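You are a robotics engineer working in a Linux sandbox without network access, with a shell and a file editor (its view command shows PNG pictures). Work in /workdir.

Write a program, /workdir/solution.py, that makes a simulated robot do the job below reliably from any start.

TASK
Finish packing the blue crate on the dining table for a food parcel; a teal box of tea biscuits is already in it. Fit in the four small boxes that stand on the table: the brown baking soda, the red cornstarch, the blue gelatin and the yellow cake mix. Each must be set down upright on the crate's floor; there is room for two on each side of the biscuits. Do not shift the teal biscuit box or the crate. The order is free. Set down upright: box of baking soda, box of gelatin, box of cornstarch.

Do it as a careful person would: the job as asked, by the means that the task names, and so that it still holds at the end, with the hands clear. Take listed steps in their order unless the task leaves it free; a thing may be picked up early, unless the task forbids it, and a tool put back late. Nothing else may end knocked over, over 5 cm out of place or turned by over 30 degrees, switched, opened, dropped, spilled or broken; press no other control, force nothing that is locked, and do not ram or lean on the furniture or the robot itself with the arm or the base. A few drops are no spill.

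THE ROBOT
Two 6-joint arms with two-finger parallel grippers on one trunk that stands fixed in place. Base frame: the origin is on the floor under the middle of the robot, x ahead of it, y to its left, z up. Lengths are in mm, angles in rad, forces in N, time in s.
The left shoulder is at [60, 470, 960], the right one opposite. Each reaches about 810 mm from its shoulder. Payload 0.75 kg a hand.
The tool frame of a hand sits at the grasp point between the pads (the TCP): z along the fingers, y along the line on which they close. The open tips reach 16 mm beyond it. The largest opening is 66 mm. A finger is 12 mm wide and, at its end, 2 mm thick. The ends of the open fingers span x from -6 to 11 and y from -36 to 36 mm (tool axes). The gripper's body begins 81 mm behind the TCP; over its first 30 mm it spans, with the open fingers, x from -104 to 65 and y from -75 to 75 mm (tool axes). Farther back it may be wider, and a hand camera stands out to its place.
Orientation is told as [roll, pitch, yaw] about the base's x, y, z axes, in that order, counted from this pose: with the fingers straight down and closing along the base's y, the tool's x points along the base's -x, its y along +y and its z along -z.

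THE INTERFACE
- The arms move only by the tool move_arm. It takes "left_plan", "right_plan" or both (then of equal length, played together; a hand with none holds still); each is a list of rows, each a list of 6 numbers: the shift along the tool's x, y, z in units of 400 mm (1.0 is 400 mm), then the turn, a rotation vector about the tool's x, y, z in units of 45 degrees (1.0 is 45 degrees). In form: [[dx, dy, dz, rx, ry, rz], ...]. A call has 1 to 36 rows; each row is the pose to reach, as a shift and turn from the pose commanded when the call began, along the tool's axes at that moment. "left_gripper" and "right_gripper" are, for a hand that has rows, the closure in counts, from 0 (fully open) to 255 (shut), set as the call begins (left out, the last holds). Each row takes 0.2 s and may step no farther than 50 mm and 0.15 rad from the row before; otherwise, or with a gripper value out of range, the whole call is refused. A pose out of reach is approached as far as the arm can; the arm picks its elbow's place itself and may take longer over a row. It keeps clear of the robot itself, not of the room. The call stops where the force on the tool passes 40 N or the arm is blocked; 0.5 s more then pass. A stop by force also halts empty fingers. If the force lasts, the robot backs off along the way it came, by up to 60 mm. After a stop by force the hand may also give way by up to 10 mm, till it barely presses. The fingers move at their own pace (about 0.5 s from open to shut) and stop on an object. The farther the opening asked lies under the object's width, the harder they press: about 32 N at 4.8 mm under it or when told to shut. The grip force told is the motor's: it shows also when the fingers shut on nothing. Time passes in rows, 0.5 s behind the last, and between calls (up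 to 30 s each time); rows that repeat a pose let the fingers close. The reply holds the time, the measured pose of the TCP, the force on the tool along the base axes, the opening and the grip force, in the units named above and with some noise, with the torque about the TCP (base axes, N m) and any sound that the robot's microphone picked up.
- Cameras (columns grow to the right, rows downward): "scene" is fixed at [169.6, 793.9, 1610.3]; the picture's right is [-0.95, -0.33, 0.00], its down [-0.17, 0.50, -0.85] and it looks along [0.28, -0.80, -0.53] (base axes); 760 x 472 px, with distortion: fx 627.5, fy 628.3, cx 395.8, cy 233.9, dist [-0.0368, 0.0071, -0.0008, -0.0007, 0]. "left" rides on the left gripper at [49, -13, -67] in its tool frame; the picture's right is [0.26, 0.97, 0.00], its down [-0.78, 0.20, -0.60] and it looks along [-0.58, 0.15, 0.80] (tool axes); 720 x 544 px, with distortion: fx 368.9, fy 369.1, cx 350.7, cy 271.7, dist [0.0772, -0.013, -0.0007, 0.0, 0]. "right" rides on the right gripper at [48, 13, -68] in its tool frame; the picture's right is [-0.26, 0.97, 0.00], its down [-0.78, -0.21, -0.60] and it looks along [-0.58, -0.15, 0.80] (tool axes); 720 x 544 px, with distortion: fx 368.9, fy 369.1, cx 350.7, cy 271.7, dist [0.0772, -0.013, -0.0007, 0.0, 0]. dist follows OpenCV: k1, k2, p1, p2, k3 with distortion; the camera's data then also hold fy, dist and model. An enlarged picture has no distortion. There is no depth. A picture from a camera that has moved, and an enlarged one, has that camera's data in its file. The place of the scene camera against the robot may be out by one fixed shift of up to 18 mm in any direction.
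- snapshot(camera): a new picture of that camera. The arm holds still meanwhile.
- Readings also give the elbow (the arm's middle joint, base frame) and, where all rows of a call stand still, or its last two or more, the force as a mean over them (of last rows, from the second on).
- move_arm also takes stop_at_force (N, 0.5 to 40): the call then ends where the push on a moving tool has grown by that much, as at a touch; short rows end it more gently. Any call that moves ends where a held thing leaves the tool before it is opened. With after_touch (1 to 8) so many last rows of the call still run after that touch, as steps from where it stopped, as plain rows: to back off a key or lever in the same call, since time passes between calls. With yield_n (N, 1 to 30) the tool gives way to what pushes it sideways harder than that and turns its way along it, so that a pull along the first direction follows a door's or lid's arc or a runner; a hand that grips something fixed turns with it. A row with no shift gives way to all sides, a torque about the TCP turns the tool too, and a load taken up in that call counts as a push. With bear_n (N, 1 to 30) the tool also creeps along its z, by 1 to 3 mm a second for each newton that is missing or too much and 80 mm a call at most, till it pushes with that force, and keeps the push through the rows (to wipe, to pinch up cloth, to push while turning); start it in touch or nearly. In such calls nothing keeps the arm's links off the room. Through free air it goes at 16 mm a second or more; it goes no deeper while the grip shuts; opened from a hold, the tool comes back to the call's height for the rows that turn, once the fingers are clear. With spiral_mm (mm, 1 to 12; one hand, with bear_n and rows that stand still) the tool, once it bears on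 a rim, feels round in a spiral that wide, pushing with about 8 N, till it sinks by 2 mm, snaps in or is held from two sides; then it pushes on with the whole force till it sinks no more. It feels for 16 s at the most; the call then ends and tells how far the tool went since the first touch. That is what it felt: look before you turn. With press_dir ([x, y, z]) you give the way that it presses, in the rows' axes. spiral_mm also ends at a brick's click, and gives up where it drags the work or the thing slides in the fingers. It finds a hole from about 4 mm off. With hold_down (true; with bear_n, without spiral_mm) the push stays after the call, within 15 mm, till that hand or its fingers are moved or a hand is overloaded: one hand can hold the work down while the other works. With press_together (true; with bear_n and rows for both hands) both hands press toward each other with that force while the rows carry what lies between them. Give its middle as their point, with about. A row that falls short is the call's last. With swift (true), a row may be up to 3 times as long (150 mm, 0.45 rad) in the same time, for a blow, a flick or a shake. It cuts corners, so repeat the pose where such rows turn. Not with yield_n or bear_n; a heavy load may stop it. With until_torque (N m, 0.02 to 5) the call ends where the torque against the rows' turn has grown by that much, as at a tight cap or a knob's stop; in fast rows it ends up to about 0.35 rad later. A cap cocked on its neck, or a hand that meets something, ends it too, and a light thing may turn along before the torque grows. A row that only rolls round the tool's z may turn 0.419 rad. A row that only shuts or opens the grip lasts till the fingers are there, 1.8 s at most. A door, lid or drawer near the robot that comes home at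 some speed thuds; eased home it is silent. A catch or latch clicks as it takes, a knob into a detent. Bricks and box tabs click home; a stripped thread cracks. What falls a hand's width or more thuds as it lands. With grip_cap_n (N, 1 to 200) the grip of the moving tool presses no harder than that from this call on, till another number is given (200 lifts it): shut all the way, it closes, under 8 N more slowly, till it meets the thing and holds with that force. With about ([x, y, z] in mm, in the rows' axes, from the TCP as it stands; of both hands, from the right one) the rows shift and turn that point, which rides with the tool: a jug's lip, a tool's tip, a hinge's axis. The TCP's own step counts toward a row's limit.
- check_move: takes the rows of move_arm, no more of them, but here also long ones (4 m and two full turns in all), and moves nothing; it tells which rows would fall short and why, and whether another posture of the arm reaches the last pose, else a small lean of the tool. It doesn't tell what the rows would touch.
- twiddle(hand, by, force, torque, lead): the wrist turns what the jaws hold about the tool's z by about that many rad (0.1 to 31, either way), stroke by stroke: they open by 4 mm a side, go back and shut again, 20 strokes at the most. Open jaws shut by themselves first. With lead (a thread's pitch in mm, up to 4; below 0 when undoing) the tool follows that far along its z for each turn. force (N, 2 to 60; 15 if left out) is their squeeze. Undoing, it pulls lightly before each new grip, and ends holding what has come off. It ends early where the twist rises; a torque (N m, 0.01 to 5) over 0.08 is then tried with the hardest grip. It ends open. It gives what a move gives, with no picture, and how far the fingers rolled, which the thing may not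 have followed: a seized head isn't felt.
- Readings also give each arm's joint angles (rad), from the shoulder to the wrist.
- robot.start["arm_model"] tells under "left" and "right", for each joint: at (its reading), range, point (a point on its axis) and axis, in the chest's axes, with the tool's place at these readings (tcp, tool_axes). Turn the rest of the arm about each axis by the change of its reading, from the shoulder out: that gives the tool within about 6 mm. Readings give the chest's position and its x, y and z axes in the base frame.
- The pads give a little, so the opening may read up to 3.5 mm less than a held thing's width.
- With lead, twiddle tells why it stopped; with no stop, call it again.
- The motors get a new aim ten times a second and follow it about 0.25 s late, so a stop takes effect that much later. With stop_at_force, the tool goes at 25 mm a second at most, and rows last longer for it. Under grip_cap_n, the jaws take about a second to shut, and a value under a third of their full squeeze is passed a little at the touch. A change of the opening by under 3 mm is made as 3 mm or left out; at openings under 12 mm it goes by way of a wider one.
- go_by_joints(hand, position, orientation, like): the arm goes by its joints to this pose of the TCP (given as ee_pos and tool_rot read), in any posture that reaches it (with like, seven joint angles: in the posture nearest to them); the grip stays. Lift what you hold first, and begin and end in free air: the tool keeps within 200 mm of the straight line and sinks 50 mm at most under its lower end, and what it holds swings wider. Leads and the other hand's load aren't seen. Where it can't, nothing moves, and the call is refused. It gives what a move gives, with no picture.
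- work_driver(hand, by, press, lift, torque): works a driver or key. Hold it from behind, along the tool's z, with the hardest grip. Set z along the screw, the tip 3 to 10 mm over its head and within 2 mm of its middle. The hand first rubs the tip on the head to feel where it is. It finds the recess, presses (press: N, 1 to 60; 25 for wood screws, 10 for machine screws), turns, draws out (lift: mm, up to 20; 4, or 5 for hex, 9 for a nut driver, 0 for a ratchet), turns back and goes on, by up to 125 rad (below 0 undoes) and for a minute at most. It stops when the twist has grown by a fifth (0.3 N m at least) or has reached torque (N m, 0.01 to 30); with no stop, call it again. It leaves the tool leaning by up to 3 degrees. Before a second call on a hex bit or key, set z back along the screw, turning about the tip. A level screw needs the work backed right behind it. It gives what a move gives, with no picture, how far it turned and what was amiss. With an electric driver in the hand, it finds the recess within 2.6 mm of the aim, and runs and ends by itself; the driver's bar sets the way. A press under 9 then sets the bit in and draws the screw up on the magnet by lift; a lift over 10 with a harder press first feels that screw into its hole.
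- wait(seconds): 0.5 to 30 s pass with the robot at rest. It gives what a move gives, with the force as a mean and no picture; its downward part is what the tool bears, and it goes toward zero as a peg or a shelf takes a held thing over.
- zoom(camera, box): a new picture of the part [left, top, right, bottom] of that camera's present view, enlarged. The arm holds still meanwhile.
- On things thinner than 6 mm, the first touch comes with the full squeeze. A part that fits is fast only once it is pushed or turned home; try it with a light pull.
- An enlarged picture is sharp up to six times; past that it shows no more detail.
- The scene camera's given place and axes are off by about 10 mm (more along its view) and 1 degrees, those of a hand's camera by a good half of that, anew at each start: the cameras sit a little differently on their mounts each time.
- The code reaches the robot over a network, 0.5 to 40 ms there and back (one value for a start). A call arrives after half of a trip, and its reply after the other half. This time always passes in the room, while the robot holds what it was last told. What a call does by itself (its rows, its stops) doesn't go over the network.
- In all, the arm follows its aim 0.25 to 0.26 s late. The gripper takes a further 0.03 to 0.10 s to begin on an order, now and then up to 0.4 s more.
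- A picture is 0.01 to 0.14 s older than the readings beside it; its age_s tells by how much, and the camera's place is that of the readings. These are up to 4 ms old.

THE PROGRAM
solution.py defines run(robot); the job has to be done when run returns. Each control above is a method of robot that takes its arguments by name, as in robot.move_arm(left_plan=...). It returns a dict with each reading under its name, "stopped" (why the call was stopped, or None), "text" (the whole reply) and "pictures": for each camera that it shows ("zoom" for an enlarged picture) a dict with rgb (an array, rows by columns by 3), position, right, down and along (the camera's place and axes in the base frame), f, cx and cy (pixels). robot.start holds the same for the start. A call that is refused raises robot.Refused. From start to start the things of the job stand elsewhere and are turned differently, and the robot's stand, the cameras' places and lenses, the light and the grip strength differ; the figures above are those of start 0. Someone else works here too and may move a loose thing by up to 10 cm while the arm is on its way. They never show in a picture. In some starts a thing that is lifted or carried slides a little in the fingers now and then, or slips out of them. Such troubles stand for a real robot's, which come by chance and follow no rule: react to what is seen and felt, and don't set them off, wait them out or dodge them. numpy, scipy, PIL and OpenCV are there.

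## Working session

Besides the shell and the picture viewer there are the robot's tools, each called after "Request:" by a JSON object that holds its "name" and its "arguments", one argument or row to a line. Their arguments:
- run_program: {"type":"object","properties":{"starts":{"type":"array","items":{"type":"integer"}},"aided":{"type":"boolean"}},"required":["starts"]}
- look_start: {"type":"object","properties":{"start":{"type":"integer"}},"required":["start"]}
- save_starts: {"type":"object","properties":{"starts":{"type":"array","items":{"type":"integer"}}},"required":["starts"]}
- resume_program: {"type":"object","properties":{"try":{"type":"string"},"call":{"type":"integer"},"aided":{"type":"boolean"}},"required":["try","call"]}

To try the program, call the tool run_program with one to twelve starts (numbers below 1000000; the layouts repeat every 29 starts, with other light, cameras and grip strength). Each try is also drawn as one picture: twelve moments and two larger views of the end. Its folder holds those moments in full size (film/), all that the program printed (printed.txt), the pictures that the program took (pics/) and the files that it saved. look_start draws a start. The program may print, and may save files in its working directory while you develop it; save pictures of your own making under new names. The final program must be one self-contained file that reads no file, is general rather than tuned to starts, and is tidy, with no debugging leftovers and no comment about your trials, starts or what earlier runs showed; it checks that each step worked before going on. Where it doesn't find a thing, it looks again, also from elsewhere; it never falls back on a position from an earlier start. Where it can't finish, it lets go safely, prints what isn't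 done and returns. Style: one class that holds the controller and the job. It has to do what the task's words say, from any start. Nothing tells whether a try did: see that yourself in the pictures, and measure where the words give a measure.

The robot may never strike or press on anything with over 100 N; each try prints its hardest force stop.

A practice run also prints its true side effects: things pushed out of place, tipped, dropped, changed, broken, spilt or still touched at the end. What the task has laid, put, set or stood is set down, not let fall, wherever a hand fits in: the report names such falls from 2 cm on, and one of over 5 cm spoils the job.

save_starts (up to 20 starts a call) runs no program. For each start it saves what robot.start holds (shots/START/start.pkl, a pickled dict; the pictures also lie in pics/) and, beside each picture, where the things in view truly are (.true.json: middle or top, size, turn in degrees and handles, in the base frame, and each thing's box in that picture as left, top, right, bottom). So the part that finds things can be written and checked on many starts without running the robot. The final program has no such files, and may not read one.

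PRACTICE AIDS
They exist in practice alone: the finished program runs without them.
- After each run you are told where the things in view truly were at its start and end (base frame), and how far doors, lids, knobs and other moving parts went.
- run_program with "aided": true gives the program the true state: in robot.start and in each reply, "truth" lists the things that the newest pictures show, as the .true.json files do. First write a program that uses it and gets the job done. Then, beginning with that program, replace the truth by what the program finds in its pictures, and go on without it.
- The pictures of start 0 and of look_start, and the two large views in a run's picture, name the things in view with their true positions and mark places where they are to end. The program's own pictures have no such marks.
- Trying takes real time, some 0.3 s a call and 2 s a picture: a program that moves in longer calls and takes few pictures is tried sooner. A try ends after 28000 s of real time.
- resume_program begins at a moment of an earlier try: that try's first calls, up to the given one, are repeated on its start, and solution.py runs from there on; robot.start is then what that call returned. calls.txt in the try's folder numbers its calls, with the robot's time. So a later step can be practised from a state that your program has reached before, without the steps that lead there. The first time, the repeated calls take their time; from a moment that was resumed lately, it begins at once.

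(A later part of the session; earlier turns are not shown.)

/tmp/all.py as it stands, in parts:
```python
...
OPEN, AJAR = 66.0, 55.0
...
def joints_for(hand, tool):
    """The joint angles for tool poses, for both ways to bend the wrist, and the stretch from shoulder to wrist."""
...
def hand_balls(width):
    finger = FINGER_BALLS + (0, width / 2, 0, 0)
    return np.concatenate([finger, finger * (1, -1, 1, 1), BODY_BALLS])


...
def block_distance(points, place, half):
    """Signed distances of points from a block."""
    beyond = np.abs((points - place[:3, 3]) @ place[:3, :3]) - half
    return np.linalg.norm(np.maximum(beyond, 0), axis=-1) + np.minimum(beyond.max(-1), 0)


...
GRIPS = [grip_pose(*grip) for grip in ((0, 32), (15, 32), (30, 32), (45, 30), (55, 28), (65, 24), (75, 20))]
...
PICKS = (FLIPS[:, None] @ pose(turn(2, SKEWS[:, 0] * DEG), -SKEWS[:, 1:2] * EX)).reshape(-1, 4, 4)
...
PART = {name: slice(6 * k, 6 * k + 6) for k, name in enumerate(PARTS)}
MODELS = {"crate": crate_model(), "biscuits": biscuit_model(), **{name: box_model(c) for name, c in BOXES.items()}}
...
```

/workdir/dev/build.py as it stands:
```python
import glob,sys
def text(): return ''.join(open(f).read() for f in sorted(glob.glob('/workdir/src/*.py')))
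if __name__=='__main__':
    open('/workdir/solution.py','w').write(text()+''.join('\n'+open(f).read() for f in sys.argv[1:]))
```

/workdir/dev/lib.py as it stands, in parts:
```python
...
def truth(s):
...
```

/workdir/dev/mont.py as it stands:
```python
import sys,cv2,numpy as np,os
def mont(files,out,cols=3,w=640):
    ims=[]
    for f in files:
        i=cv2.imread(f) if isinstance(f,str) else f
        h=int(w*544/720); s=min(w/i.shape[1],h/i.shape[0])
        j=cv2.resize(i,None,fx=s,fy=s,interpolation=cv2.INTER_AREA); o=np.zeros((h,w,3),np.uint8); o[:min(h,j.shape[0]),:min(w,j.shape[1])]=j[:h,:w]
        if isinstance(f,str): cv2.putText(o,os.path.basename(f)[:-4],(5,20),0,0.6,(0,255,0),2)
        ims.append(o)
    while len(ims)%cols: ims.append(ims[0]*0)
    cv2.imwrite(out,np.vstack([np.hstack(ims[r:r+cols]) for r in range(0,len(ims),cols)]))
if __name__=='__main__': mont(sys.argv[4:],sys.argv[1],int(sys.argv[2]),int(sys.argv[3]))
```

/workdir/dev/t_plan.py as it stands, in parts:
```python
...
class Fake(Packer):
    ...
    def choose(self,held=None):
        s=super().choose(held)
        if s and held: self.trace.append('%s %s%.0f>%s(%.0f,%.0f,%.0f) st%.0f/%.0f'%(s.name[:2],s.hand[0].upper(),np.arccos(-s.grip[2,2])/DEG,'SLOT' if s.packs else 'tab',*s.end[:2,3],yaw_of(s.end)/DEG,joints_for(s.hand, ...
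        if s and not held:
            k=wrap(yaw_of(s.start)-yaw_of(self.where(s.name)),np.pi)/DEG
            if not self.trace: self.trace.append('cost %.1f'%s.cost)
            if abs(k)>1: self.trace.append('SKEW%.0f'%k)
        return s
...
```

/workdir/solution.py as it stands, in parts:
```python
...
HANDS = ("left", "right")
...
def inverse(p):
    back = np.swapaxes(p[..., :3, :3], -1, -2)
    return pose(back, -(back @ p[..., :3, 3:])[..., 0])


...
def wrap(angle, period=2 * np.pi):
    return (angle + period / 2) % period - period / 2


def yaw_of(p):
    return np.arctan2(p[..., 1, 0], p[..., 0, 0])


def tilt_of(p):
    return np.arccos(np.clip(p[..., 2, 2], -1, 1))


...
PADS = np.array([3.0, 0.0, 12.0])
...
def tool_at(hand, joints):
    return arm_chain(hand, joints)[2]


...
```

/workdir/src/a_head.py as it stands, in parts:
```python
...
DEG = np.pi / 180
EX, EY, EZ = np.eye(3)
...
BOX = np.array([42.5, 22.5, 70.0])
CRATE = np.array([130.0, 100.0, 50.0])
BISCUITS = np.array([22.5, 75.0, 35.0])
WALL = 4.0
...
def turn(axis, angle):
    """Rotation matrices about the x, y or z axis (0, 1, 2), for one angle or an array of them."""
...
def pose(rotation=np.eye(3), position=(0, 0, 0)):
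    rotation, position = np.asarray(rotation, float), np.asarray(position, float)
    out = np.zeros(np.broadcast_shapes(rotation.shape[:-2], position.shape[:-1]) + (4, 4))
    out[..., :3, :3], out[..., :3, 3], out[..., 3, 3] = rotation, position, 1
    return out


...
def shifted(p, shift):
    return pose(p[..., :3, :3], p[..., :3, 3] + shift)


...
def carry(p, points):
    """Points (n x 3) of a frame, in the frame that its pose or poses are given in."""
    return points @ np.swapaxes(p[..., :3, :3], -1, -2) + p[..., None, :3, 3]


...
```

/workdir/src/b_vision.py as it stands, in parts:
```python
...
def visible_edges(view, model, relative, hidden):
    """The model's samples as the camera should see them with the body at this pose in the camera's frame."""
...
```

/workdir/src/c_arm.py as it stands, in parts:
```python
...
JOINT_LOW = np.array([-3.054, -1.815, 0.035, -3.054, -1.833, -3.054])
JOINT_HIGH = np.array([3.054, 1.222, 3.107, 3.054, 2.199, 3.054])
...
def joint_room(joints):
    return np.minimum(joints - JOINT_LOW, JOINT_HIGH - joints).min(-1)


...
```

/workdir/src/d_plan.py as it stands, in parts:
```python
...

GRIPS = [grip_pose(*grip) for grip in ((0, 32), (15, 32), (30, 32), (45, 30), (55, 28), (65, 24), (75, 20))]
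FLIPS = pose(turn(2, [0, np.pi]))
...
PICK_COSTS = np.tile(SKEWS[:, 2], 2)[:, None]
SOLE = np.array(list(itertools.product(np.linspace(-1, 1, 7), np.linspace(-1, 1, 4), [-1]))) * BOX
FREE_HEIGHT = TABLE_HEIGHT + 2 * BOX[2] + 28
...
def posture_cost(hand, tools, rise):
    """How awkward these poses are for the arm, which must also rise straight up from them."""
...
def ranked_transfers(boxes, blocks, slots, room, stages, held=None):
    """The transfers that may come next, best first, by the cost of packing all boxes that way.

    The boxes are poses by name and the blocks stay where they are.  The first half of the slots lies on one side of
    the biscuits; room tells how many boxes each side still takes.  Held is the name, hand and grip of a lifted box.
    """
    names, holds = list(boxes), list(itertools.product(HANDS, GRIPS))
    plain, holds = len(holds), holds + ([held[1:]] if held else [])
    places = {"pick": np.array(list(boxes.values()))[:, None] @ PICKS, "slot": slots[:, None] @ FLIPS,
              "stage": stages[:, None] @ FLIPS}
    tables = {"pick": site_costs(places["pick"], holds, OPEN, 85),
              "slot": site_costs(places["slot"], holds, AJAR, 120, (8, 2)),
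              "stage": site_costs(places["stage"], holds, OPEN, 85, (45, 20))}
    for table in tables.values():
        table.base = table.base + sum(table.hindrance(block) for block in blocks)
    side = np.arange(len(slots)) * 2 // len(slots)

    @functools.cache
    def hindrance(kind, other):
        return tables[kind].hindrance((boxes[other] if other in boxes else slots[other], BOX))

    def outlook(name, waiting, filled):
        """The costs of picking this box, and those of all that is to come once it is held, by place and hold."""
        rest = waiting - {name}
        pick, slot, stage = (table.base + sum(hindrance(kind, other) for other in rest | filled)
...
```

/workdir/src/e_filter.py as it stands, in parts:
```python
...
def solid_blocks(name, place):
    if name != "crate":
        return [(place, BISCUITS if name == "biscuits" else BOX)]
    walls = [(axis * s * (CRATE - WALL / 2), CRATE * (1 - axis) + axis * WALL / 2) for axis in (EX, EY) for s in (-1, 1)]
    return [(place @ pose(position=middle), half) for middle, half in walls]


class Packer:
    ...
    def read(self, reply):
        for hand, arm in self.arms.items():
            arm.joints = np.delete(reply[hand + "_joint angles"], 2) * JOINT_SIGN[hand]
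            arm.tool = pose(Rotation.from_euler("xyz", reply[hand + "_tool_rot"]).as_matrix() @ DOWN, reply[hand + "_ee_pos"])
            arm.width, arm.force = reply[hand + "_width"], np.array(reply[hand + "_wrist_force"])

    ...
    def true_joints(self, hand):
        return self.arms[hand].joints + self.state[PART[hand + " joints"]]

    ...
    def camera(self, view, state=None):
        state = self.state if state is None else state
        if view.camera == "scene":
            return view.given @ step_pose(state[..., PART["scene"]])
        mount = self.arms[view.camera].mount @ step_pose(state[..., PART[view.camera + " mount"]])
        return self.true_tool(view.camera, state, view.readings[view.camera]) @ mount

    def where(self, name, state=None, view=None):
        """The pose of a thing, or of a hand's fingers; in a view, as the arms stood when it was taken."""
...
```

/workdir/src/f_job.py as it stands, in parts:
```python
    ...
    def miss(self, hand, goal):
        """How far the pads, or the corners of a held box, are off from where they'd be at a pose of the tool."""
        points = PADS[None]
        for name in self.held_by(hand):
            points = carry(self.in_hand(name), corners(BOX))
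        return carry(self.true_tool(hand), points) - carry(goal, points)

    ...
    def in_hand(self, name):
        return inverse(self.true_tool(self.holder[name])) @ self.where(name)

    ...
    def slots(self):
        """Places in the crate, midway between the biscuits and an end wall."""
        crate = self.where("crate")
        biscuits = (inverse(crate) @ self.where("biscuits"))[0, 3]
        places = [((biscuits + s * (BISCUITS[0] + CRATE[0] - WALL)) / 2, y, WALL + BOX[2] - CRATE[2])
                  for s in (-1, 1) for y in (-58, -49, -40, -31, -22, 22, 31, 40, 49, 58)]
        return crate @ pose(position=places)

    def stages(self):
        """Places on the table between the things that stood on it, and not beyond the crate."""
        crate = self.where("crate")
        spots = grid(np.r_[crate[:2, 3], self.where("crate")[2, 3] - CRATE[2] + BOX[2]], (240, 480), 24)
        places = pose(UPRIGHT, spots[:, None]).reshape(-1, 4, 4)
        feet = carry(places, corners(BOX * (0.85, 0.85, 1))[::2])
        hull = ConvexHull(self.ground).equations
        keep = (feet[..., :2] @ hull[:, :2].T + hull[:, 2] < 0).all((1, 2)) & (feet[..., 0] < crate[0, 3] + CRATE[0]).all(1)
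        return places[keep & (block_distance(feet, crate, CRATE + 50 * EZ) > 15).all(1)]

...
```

```bash
cd /workdir/dev; cat > t4.py <<'E'
from lib import *
for cy in (-50,0,50):
  crate=pose(position=(580,cy,805)); bis=(shifted(crate,-11*EZ),BISCUITS)
  print('crate y',cy)
  for y,yo in ((22,-58),(31,-58),(-58,58)):
   for gi in (4,5,6):
    for yaw in (0,5):
      P=pose(turn(2,yaw*DEG),(654,cy+y,829)); T=P@GRIPS[gi]; b=hand_balls(AJAR); c=carry(T,b[:,:3])
      d=lambda blk:(block_distance(c,*blk)-b[:,3]).min()
      print(y,gi,yaw,'stretch %.0f %.0f'%(joints_for('right',T)[1],joints_for('right',shifted(T,120*EZ))[1]),'cost %.2f'%posture_cost('right',T,120),'bis %.1f'%d(bis),'walls',np.array([d(w) for w in solid_blocks('crate',crate)]),'nb %.1f'%d((pose(position=(654,cy+yo,829)),BOX)))
P=truth(18)['baking soda']
for k,w in enumerate(PICKS):
    print(k,[ '%.0f/%.0f'%(joints_for('right',P@w@g)[1],joints_for('right',shifted(P@w@g,85*EZ))[1]) for g in GRIPS])
E
python t4.py
```

```text
crate y -50
22 4 0 stretch 612 631 cost inf bis 42.0 walls [84.9 49.1 70.  35.2] nb 3.1
22 4 5 stretch 602 621 cost inf bis 41.8 walls [84.2 46.8 65.2 38.3] nb -0.7
22 5 0 stretch 598 612 cost inf bis 27.8 walls [65.7 51.1 62.  31.2] nb 3.1
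22 5 5 stretch 587 600 cost inf bis 27.5 walls [65.9 48.8 56.2 34.8] nb -1.8
22 6 0 stretch 590 598 cost inf bis 13.2 walls [38.7 52.3 54.3 25.1] nb 4.7
22 6 5 stretch 577 585 cost inf bis 12.8 walls [39.  50.  47.6 29.1] nb -1.1
31 4 0 stretch 619 637 cost inf bis 42.0 walls [84.9 49.1 76.4 30. ] nb 11.7
31 4 5 stretch 608 627 cost inf bis 41.8 walls [84.2 46.8 71.2 32.6] nb 7.5
31 5 0 stretch 605 618 cost inf bis 27.8 walls [65.7 51.1 69.  25.4] nb 11.7
31 5 5 stretch 593 607 cost inf bis 27.5 walls [65.9 48.8 62.8 28.4] nb 7.1
31 6 0 stretch 597 604 cost inf bis 13.2 walls [38.7 52.3 62.  20.9] nb 12.7
31 6 5 stretch 584 592 cost inf bis 12.8 walls [39.  50.  55.  24.4] nb 7.3
-58 4 0 stretch 557 577 cost 0.35 bis 42.0 walls [84.9 49.1 12.6 97.7] nb 38.3
-58 4 5 stretch 548 569 cost 0.24 bis 42.0 walls [ 84.2  46.8  12.6 104.1] nb 42.3
-58 5 0 stretch 542 557 cost 0.36 bis 27.8 walls [65.7 51.1 15.4 91.7] nb 38.3
-58 5 5 stretch 532 547 cost 0.26 bis 27.8 walls [65.9 48.8  7.7 99. ] nb 43.1
-58 6 0 stretch 533 541 cost 0.49 bis 13.2 walls [38.7 52.3 12.  86.2] nb 38.8
-58 6 5 stretch 522 530 cost 0.38 bis 13.3 walls [39.  50.   3.  94.2] nb 44.1
crate y 0
22 4 0 stretch 649 667 cost inf bis 42.0 walls [84.9 49.1 70.  35.2] nb 3.1
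22 4 5 stretch 638 656 cost inf bis 41.8 walls [84.2 46.8 65.2 38.3] nb -0.7
22 5 0 stretch 636 649 cost inf bis 27.8 walls [65.7 51.1 62.  31.2] nb 3.1
22 5 5 stretch 624 637 cost inf bis 27.5 walls [65.9 48.8 56.2 34.8] nb -1.8
22 6 0 stretch 628 635 cost inf bis 13.2 walls [38.7 52.3 54.3 25.1] nb 4.7
22 6 5 stretch 615 622 cost inf bis 12.8 walls [39.  50.  47.6 29.1] nb -1.1
31 4 0 stretch 656 673 cost inf bis 42.0 walls [84.9 49.1 76.4 30. ] nb 11.7
31 4 5 stretch 645 663 cost inf bis 41.8 walls [84.2 46.8 71.2 32.6] nb 7.5
31 5 0 stretch 643 656 cost inf bis 27.8 walls [65.7 51.1 69.  25.4] nb 11.7
31 5 5 stretch 631 644 cost inf bis 27.5 walls [65.9 48.8 62.8 28.4] nb 7.1
31 6 0 stretch 636 642 cost inf bis 13.2 walls [38.7 52.3 62.  20.9] nb 12.7
31 6 5 stretch 622 629 cost inf bis 12.8 walls [39.  50.  55.  24.4] nb 7.3
-58 4 0 stretch 591 610 cost inf bis 42.0 walls [84.9 49.1 12.6 97.7] nb 38.3
-58 4 5 stretch 581 600 cost 2.17 bis 42.0 walls [ 84.2  46.8  12.6 104.1] nb 42.3
-58 5 0 stretch 577 590 cost 1.42 bis 27.8 walls [65.7 51.1 15.4 91.7] nb 38.3
-58 5 5 stretch 565 580 cost 0.70 bis 27.8 walls [65.9 48.8  7.7 99. ] nb 43.1
-58 6 0 stretch 568 576 cost 1.01 bis 13.2 walls [38.7 52.3 12.  86.2] nb 38.8
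-58 6 5 stretch 556 564 cost 0.77 bis 13.3 walls [39.  50.   3.  94.2] nb 44.1
crate y 50
22 4 0 stretch 688 704 cost inf bis 42.0 walls [84.9 49.1 70.  35.2] nb 3.1
22 4 5 stretch 677 693 cost inf bis 41.8 walls [84.2 46.8 65.2 38.3] nb -0.7
22 5 0 stretch 676 688 cost inf bis 27.8 walls [65.7 51.1 62.  31.2] nb 3.1
22 5 5 stretch 663 675 cost inf bis 27.5 walls [65.9 48.8 56.2 34.8] nb -1.8
22 6 0 stretch 668 675 cost inf bis 13.2 walls [38.7 52.3 54.3 25.1] nb 4.7
22 6 5 stretch 654 661 cost inf bis 12.8 walls [39.  50.  47.6 29.1] nb -1.1
31 4 0 stretch 695 711 cost inf bis 42.0 walls [84.9 49.1 76.4 30. ] nb 11.7
31 4 5 stretch 684 700 cost inf bis 41.8 walls [84.2 46.8 71.2 32.6] nb 7.5
31 5 0 stretch 683 695 cost inf bis 27.8 walls [65.7 51.1 69.  25.4] nb 11.7
31 5 5 stretch 670 682 cost inf bis 27.5 walls [65.9 48.8 62.8 28.4] nb 7.1
31 6 0 stretch 676 682 cost inf bis 13.2 walls [38.7 52.3 62.  20.9] nb 12.7
31 6 5 stretch 662 668 cost inf bis 12.8 walls [39.  50.  55.  24.4] nb 7.3
-58 4 0 stretch 627 645 cost inf bis 42.0 walls [84.9 49.1 12.6 97.7] nb 38.3
-58 4 5 stretch 616 635 cost inf bis 42.0 walls [ 84.2  46.8  12.6 104.1] nb 42.3
-58 5 0 stretch 613 626 cost inf bis 27.8 walls [65.7 51.1 15.4 91.7] nb 38.3
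-58 5 5 stretch 601 615 cost inf bis 27.8 walls [65.9 48.8  7.7 99. ] nb 43.1
-58 6 0 stretch 605 612 cost inf bis 13.2 walls [38.7 52.3 12.  86.2] nb 38.8
-58 6 5 stretch 592 600 cost inf bis 13.3 walls [39.  50.   3.  94.2] nb 44.1
0 ['700/719', '711/728', '722/738', '735/746', '742/751', '749/755', '756/757']
1 ['700/719', '704/722', '709/724', '715/727', '720/728', '725/730', '729/731']
2 ['700/718', '717/735', '736/751', '753/764', '764/772', '773/778', '780/782']
3 ['703/722', '701/719', '701/717', '703/715', '706/715', '709/714', '712/714']
4 ['702/721', '727/744', '751/766', '774/784', '787/795', '798/803', '807/808']
5 ['707/726', '697/716', '690/706', '687/699', '686/695', '686/692', '688/690']
6 ['705/723', '737/755', '769/783', '797/807', '812/820', '826/830', '836/837']
7 ['701/720', '692/710', '686/701', '682/694', '682/691', '683/688', '685/686']
8 ['701/719', '699/717', '700/715', '703/715', '705/714', '709/714', '712/714']
9 ['701/720', '685/703', '671/688', '662/674', '658/667', '656/662', '656/658']
10 ['698/717', '704/722', '712/727', '721/732', '727/735', '733/738', '738/740']
11 ['699/718', '678/696', '659/675', '645/658', '638/648', '634/641', '633/635']
12 ['695/714', '711/728', '727/742', '743/754', '752/761', '761/766', '768/770']
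13 ['697/716', '669/688', '644/661', '623/637', '614/624', '607/613', '604/606']
```

```bash
cd /workdir; python - <<'E'
s=open('src/c_arm.py').read()
s=s.replace('''    return np.minimum(joints - JOINT_LOW, JOINT_HIGH - joints).min(-1)''','''    """How far the joints are from the ends of their range.  The shoulder needs less room than the others."""
    return (np.minimum(joints - JOINT_LOW, JOINT_HIGH - joints) * (1, 5, 1, 1, 1, 1)).min(-1)''')
open('src/c_arm.py','w').write(s)
s=open('src/d_plan.py').read()
s=s.replace("(55, 28), (65, 24), (75, 20))","(55, 28), (64, 25), (72, 21))")
s=s.replace('''    The boxes are poses by name and the blocks stay where they are.  The first half of the slots lies on one side of
    the biscuits; room tells how many boxes each side still takes.  Held is the name, hand and grip of a lifted box.
''','''    The boxes are poses by name and the blocks stay where they are.  Room tells how many boxes each side of the
    biscuits still takes.  Held is the name, hand and grip of a box that is lifted already.
''')
s=s.replace("    side = np.arange(len(slots)) * 2 // len(slots)\n","    side = SLOTS[:, 0].astype(int)\n")
s=s.replace("AJAR, 120, (8, 2))","AJAR, 120, (12, 3))")
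s=s.replace("SOLE = np","""# Places in the crate: side of the biscuits, mm along them, degrees.  A slight turn helps to reach the far side.
SLOTS = np.array([(side, y, yaw) for side, yaws in enumerate(((0,), (0, -5, 5)))
                  for y in (-60, -45, -27, 27, 45, 60) for yaw in yaws], float)
SOLE = np""")
open('src/d_plan.py','w').write(s)
s=open('src/f_job.py').read()
a=s.index("        places = [((biscuits"); b=s.index("    def stages")
s=s[:a]+'''        return crate @ np.array([pose(turn(2, yaw * DEG), (biscuits / 2 + (side - 0.5) * (BISCUITS[0] + CRATE[0] - WALL),
                                                           y, WALL + BOX[2] - CRATE[2])) for side, y, yaw in SLOTS])

'''+s[b:]
open('src/f_job.py','w').write(s)
E
sed -i 's/np.arccos(-s.grip\[2,2\])/np.arccos(min(1,-s.grip[2,2]))/' dev/t_plan.py
cd dev; (python t_plan.py 0 2 > /tmp/p0.txt 2>&1 &  python t_plan.py 1 2 > /tmp/p1.txt 2>&1; wait); cat /tmp/p0.txt /tmp/p1.txt | grep -v "^All four"
```

```text
0 4s rows 1137 cost 10.0 | ba R72>SLOT(654,-55,0) st572/572 | ca R64>SLOT(654,-160,0) st570/510 | co R15>SLOT(506,-145,0) st410/523 | ge L72>SLOT(506,-40,0) st524/566
2 6s rows 1139 cost 10.0 | ca R55>SLOT(554,-105,0) st568/488 | co R0>SLOT(406,-195,0) st329/460 | ba R15>SLOT(554,-195,0) st415/533 | ge L72>SLOT(406,-90,0) st425/579
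4 5s rows 1112 cost 9.6 | ba R64>SLOT(604,-60,0) st509/543 | ge L64>SLOT(604,45,0) st538/554 | co R30>SLOT(456,-45,0) st350/524 | ca L30>SLOT(456,45,0) st461/524
6 7s rows 1271 cost 11.4 | ca R45>SLOT(604,-105,0) st562/542 | ba R15>SLOT(456,-105,0) st516/514 | ge L45>tab(386,42,-90) st547/434 | ge R30>SLOT(604,-195,0) st535/528 | co R0>SLOT(456,-195,0) st461/499
8 8s rows 1117 cost 10.0 | ba R45>SLOT(604,-145,0) st482/516 | ca R72>SLOT(604,-55,0) st580/539 | co R0>SLOT(456,-145,0) st383/528 | ge L64>SLOT(456,-40,0) st497/550
10 4s rows 1337 cost 15.1 | co R72>SLOT(654,-23,5) st312/583 | ca L30>tab(508,142,-120) st457/561 | ca R55>SLOT(654,-110,5) st591/547 | ge L55>SLOT(506,-5,0) st551/549 | ba R30>SLOT(506,-95,0) st538/516
12 5s rows 1087 cost 11.5 | ba R45>SLOT(604,-145,0) st508/516 | SKEW15 | ca R64>SLOT(604,-55,0) st575/537 | co R0>SLOT(456,-145,0) st422/528 | ge L64>SLOT(456,-40,0) st497/550
14 4s rows 1093 cost 11.9 | ba R45>SLOT(654,-145,0) st520/556 | SKEW-8 | ca R72>SLOT(654,-55,0) st576/572 | co R15>SLOT(506,-145,0) st463/523 | ge L72>SLOT(506,-40,0) st524/566
16 5s rows 1267 cost 11.6 | ca R55>SLOT(604,-105,0) st550/523 | ba R30>SLOT(604,-195,0) st462/528 | ge L45>tab(506,42,-105) st490/565 | ge R45>SLOT(456,-105,0) st556/446 | co R0>SLOT(456,-195,0) st426/499
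Not done: baking soda not packed.
18 11s rows 1045 cost 1009.4 | ca L15>tab(484,116,-105) st539/544 | ca R55>SLOT(654,-145,0) st569/534 | co R15>SLOT(506,-145,0) st469/523 | ge L72>SLOT(506,-40,0) st415/566
20 7s rows 1322 cost 12.4 | SKEW8 | ca R64>SLOT(604,-210,0) st576/440 | ge L45>tab(506,42,-105) st478/565 | ge R45>SLOT(604,-105,0) st556/542 | ba R15>SLOT(456,-105,0) st516/514 | co R0>SLOT(456,-195,0) st400/499
22 8s rows 1089 cost 9.9 | co R0>SLOT(406,-195,0) st342/460 | ca R30>SLOT(554,-105,0) st526/543 | ba R15>SLOT(554,-195,0) st561/533 | ge L72>SLOT(406,-90,0) st494/579
24 17s rows 1545 cost 13.4 | ca L15>tab(458,66,-90) st477/542 | ca R45>SLOT(604,-105,0) st562/542 | ba R15>SLOT(456,-105,0) st535/514 | ge L45>tab(458,42,-120) st566/562 | ge R30>SLOT(604,-195,0) st558/528 | co R0>SLOT(456,-195,0) st408/499
26 6s rows 1167 cost 10.0 | ba R45>SLOT(604,-95,0) st556/549 | ca L72>SLOT(604,10,0) st398/574 | ge L45>SLOT(456,-5,0) st501/539 | co R15>SLOT(456,-95,0) st435/521
28 8s rows 1051 cost 11.4 | ge R64>SLOT(604,-210,0) st578/440 | SKEW15 | ca R72>SLOT(604,-123,0) st571/479 | ba R15>SLOT(456,-105,0) st469/514 | co R0>SLOT(456,-195,0) st429/499
1 8s rows 1284 cost 12.1 | ba R45>SLOT(654,-145,0) st462/556 | ca L0>tab(460,140,-90) st542/533 | ca R72>SLOT(654,-55,0) st573/572 | co R15>SLOT(506,-145,0) st444/523 | ge L72>SLOT(506,-40,0) st434/566
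3 6s rows 1131 cost 9.8 | co R45>SLOT(604,-145,0) st430/516 | ca R64>SLOT(604,-40,0) st554/558 | ba R0>SLOT(456,-145,0) st534/528 | ge L64>SLOT(456,-40,0) st535/550
5 6s rows 1333 cost 12.5 | SKEW8 | ca R72>SLOT(604,-105,0) st580/502 | ba R15>SLOT(456,-105,0) st506/514 | ge L45>tab(410,42,-90) st566/452 | ge R30>SLOT(604,-195,0) st550/528 | co R0>SLOT(456,-195,0) st443/499
7 7s rows 1355 cost 15.9 | ca L15>tab(410,42,-90) st496/525 | ca R30>SLOT(604,-195,0) st550/528 | SKEW-15 | ba R72>SLOT(604,-105,0) st583/492 | ge L55>tab(410,42,-90) st565/435 | ge R30>SLOT(456,-105,0) st550/477 | co R0>SLOT(456,-195,0) st427/499
9 10s rows 1482 cost 13.3 | ca L0>tab(410,66,-90) st534/549 | ca R45>SLOT(604,-105,0) st529/542 | ba R30>SLOT(604,-195,0) st541/528 | ge L45>tab(410,42,-90) st566/452 | ge R30>SLOT(456,-105,0) st550/477 | co R0>SLOT(456,-195,0) st403/499
11 4s rows 1398 cost 15.9 | ca L15>tab(508,142,30) st517/547 | ca R72>SLOT(654,-23,5) st581/583 | ba R55>SLOT(654,-110,5) st559/547 | co R30>SLOT(506,-95,0) st408/516 | SKEW15 | ge L72>SLOT(506,10,0) st580/515
13 4s rows 1101 cost 14.1 | SKEW8 | ge L72>SLOT(654,23,-5) st564/583 | SKEW15 | co L55>SLOT(654,110,0) st564/545 | ba R55>SLOT(506,5,0) st405/549 | ca L30>SLOT(506,95,0) st476/516
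15 6s rows 1306 cost 11.6 | ba R45>SLOT(604,-145,0) st530/516 | ca L0>tab(482,140,-105) st547/549 | ca R64>SLOT(604,-40,0) st568/558 | co R0>SLOT(456,-145,0) st460/528 | ge L64>SLOT(456,-40,0) st497/550
17 3s rows 1060 cost 10.9 | SKEW-8 | ca R30>SLOT(604,-195,0) st564/528 | ge R64>SLOT(604,-90,0) st573/520 | ba R30>SLOT(456,-105,0) st556/477 | co R0>SLOT(456,-195,0) st447/499
19 3s rows 1401 cost 17.5 | ca L72>SLOT(654,23,-5) st496/583 | SKEW-15 | ge L55>SLOT(654,110,0) st571/545 | co R30>tab(508,-142,120) st469/561 | co L55>SLOT(506,95,0) st591/466 | ba R55>SLOT(506,5,0) st518/549
21 8s rows 1405 cost 11.7 | ca L15>tab(482,92,15) st516/551 | ca R64>SLOT(604,-40,0) st567/558 | ge L64>SLOT(456,-40,0) st497/550 | co R45>SLOT(604,-145,0) st328/516 | ba R15>SLOT(456,-145,0) st540/486
23 5s rows 1362 cost 13.9 | ca L15>tab(508,142,30) st456/547 | ca R72>SLOT(654,-23,5) st581/583 | co R55>SLOT(654,-110,5) st477/547 | ba R30>SLOT(506,-95,0) st538/516 | ge L64>SLOT(506,10,0) st568/527
25 10s rows 1132 cost 13.8 | ca R55>SLOT(654,-145,0) st584/534 | SKEW-24 | ba R72>SLOT(654,-55,0) st569/554 | co R15>SLOT(506,-145,0) st423/523 | ge L72>SLOT(506,-40,0) st448/566
27 6s rows 1162 cost 14.1 | SKEW-15 | ba R72>SLOT(654,-55,0) st577/562 | SKEW15 | ca R72>SLOT(654,-145,0) st579/500 | co R15>SLOT(506,-145,0) st458/523 | ge L72>SLOT(506,-40,0) st535/566
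```

```bash
cd /workdir; sed -i 's/SKEWS = np.array(.*/SKEWS = np.array([(0, 0, 0), (8, 0, 1.5), (-8, 0, 1.5), (15, 15, 5), (-15, 15, 5), (24, 30, 8), (-24, 30, 8)])/' src/d_plan.py
cat > dev/logger.py <<'E'
import pickle, time, traceback
np.set_printoptions(precision=1,suppress=True,linewidth=220)
class Spy:
    def __init__(s,robot,out):
        s.r=robot; s.start=robot.start; s.Refused=robot.Refused; s.calls=[]; s.out=out; s.truth={}; s.n=0; s.note(robot.start,'start',{})
    def note(s,r,name,kw):
        s.calls.append((name,kw,{k:({c:{a:b for a,b in p.items() if a!='rgb'} for c,p in v.items()} if k=='pictures' else v) for k,v in r.items()}))
        for t in r.get('truth') or []:
            n='crate' if 'crate' in t['name'] else 'biscuits' if 'biscuit' in t['name'] else t['name'][7:]
            if 'yaw' in t: s.truth[n]=t
        extra=[l for l in r.get('text','').split('\n') if l and not l.startswith(('left','right','chest','time_s','truth'))]
        if name not in('start','zoom','snapshot') and (r.get('stopped') or extra): print('   !!',s.n,name,r.get('stopped'),extra,file=s.out)
    def __getattr__(s,name):
        def call(**kw):
            r=getattr(s.r,name)(**kw); s.n+=1; s.note(r,name,kw); return r
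        return call
class Logged(Packer):
    deep=0
    def log(s,*a): print('%3d'%s.robot.n,*a,file=s.robot.out,flush=True)
    def view_of(s,c,p):
        s.deep+=1; v=super().view_of(c,p); s.deep-=1; v.n=s.robot.n; s.fresh=getattr(s,'fresh',[])+[v]; return v
    def measure(s,v,n,search=None):
        f=super().measure(v,n,search)
        s.fits=getattr(s,'fits',[])+(['%s:%.2f/%d'%(v.camera[0],f.support,f.count)] if f else [])
        return f
    def follow(s,n,views,*a,**k):
        s.fits=[]; r=super().follow(n,views,*a,**k); r.fits=s.fits
        if not s.deep and r.due: s.log('   follow',n,*s.fits,s.err(n))
        return r
    def best_of(s,t):
        s.deep+=1; r=super().best_of(t); s.deep-=1; return r
    def adopt(s,r):
        ok=super().adopt(r)
        if r.due: s.log('   adopt' if ok else '   REJECT',r.name,'merit %.0f'%r.merit,*r.fits,s.err(r.name) if ok else r.place[:3,3])
        return ok
    def err(s,n):
        T=s.robot.truth
        if n not in s.anchor or 'crate' not in s.anchor: return ''
        P=s.where(n); txt='at %s yaw %.0f tilt %.1f'%(P[:3,3],yaw_of(P)/DEG,tilt_of(P)/DEG)
        if n in T and 'crate' in T:
            e=P[:3,3]-T[n]['centre']; ec=s.where('crate')[:3,3]-T['crate']['centre']
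            txt+=' ERR %s %.1f'%(e-ec*(n!='crate'),wrap(yaw_of(P)/DEG-T[n]['yaw']+90*(n=='biscuits'),180))
        return txt
    def flush(s):
        for v in getattr(s,'fresh',[]):
            im=v.image[:,:,::-1].clip(0,255).astype(np.uint8).copy()
            for n in s.anchor:
                e=visible_edges(v,MODELS[n],inverse(s.camera(v))@s.where(n,view=v),lambda P,e:np.zeros(len(P),bool))
                for q in e.pixel: cv2.circle(im,tuple((q*16).astype(int)),14,(0,255,0),-1,cv2.LINE_AA,4)
            cv2.imwrite('ov%03d_%s.jpg'%(v.n,v.camera),im,[cv2.IMWRITE_JPEG_QUALITY,80])
        s.fresh=[]
    def drive(s,hand,path,*a,**k):
        if 'crate' in s.anchor: s.flush()
        try: super().drive(hand,path,*a,**k)
        finally:
            g=tool_at(hand,path[-1]); A=s.arms[hand]; m=s.miss(hand,g)
            s.log(' drive',hand,len(path),'to',g[:3,3],'miss',m.mean(0),'max %.1f'%np.abs(m).max(),'q',s.true_joints(hand)/DEG,'bias',A.bias/DEG,'F',A.force,'w',A.width)
    def set_fingers(s,hand,w):
        s.flush(); super().set_fingers(hand,w); s.log(' fingers',hand,w,s.arms[hand].width)
    def choose(s,held=None):
        t=time.process_time(); p=super().choose(held)
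        if p: s.log('CHOOSE','held' if held else '',p.name,p.hand,'lean %.0f'%(np.arccos(min(1,-p.grip[2,2]))/DEG),'from',p.start[:3,3],'%.0f'%(yaw_of(p.start)/DEG),'to',p.end[:3,3],'%.0f'%(yaw_of(p.end)/DEG),'packs',p.packs,'cost %.1f'%p.cost,'%.1fs'%(time.process_time()-t))
        else: s.log('CHOOSE nothing',held)
        return p
    def check_hold(s,n):
        super().check_hold(n); G=inverse(s.in_hand(n)); s.log('  hold',n,'pads',carry(G,PADS[None])[0],'lean %.1f'%(np.arccos(min(1,-G[2,2]))/DEG),'y axis',G[:3,1]/DEG)
    def let_go(s,hand):
        s.log('LET GO',hand,[s.err(n).split('ERR')[0] for n in s.holder]); super().let_go(hand)
_require=require
def run(robot):
    global require
    out=open('log.txt','w'); spy=Spy(robot,out); p=Logged(spy); t=time.time()
    def require(c,tr):
        if not c: p.log('TROUBLE',tr)
        _require(c,tr)
    try: p.run()
    except Exception: traceback.print_exc(); traceback.print_exc(file=out)
    p.flush(); p.log('END %.0fs cpu %.0fs'%(time.time()-t,time.process_time()),'offsets',*[p.state[PART[h+' joints']]/DEG for h in HANDS])
    pickle.dump(spy.calls,open('calls.pkl','wb')); out.close()
E
python dev/build.py dev/logger.py; python -c "import ast;ast.parse(open('solution.py').read())"
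```

```text
(no output)
```

Request:
{"name": "run_program", "arguments": {
  "starts": [3],
  "aided": true
}}

```text
start 3: the program ran to its end; ended at 442 s after 232 calls; force stops 1, the hardest at 40 N; side effects: none; picture: runs/007_start3/film.png
truly, at the start (base frame, mm): box of baking soda middle [556.0, -340.0, 825.0], turned -180.0 degrees; recycling crate middle [530.0, -100.0, 805.0], turned 0.0 degrees; box of gelatin middle [635.0, 216.0, 825.0], turned -76.0 degrees; box of cornstarch middle [460.0, -424.0, 825.0], turned -86.0 degrees; box of cake mix middle [503.0, 67.0, 825.0], turned 86.0 degrees; box of tea biscuits middle [530.0, -100.0, 794.0], turned 90.0 degrees
truly, at the end (base frame, mm): box of baking soda middle [457.0, -144.0, 829.0], turned 180.0 degrees; recycling crate middle [530.0, -100.0, 805.0], turned 0.0 degrees; box of gelatin middle [455.0, -57.0, 829.0], turned 0.0 degrees; box of cornstarch middle [603.0, -145.0, 829.0], turned -180.0 degrees; box of cake mix middle [603.0, -53.0, 829.0], turned 1.0 degrees; box of tea biscuits middle [530.0, -100.0, 794.0], turned 90.0 degrees
Setback: the right arm was stopped: stopped in row 7 (right hand): the force on the tool passed its limit at 40 N (the readings are from after the stop); the commanded pose is now the measured one.
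Setback: the right arm was stopped: stopped in row 11 (right hand): the held thing left the tool; the commanded pose is now the measured one.
All four boxes stand upright in the crate.
```

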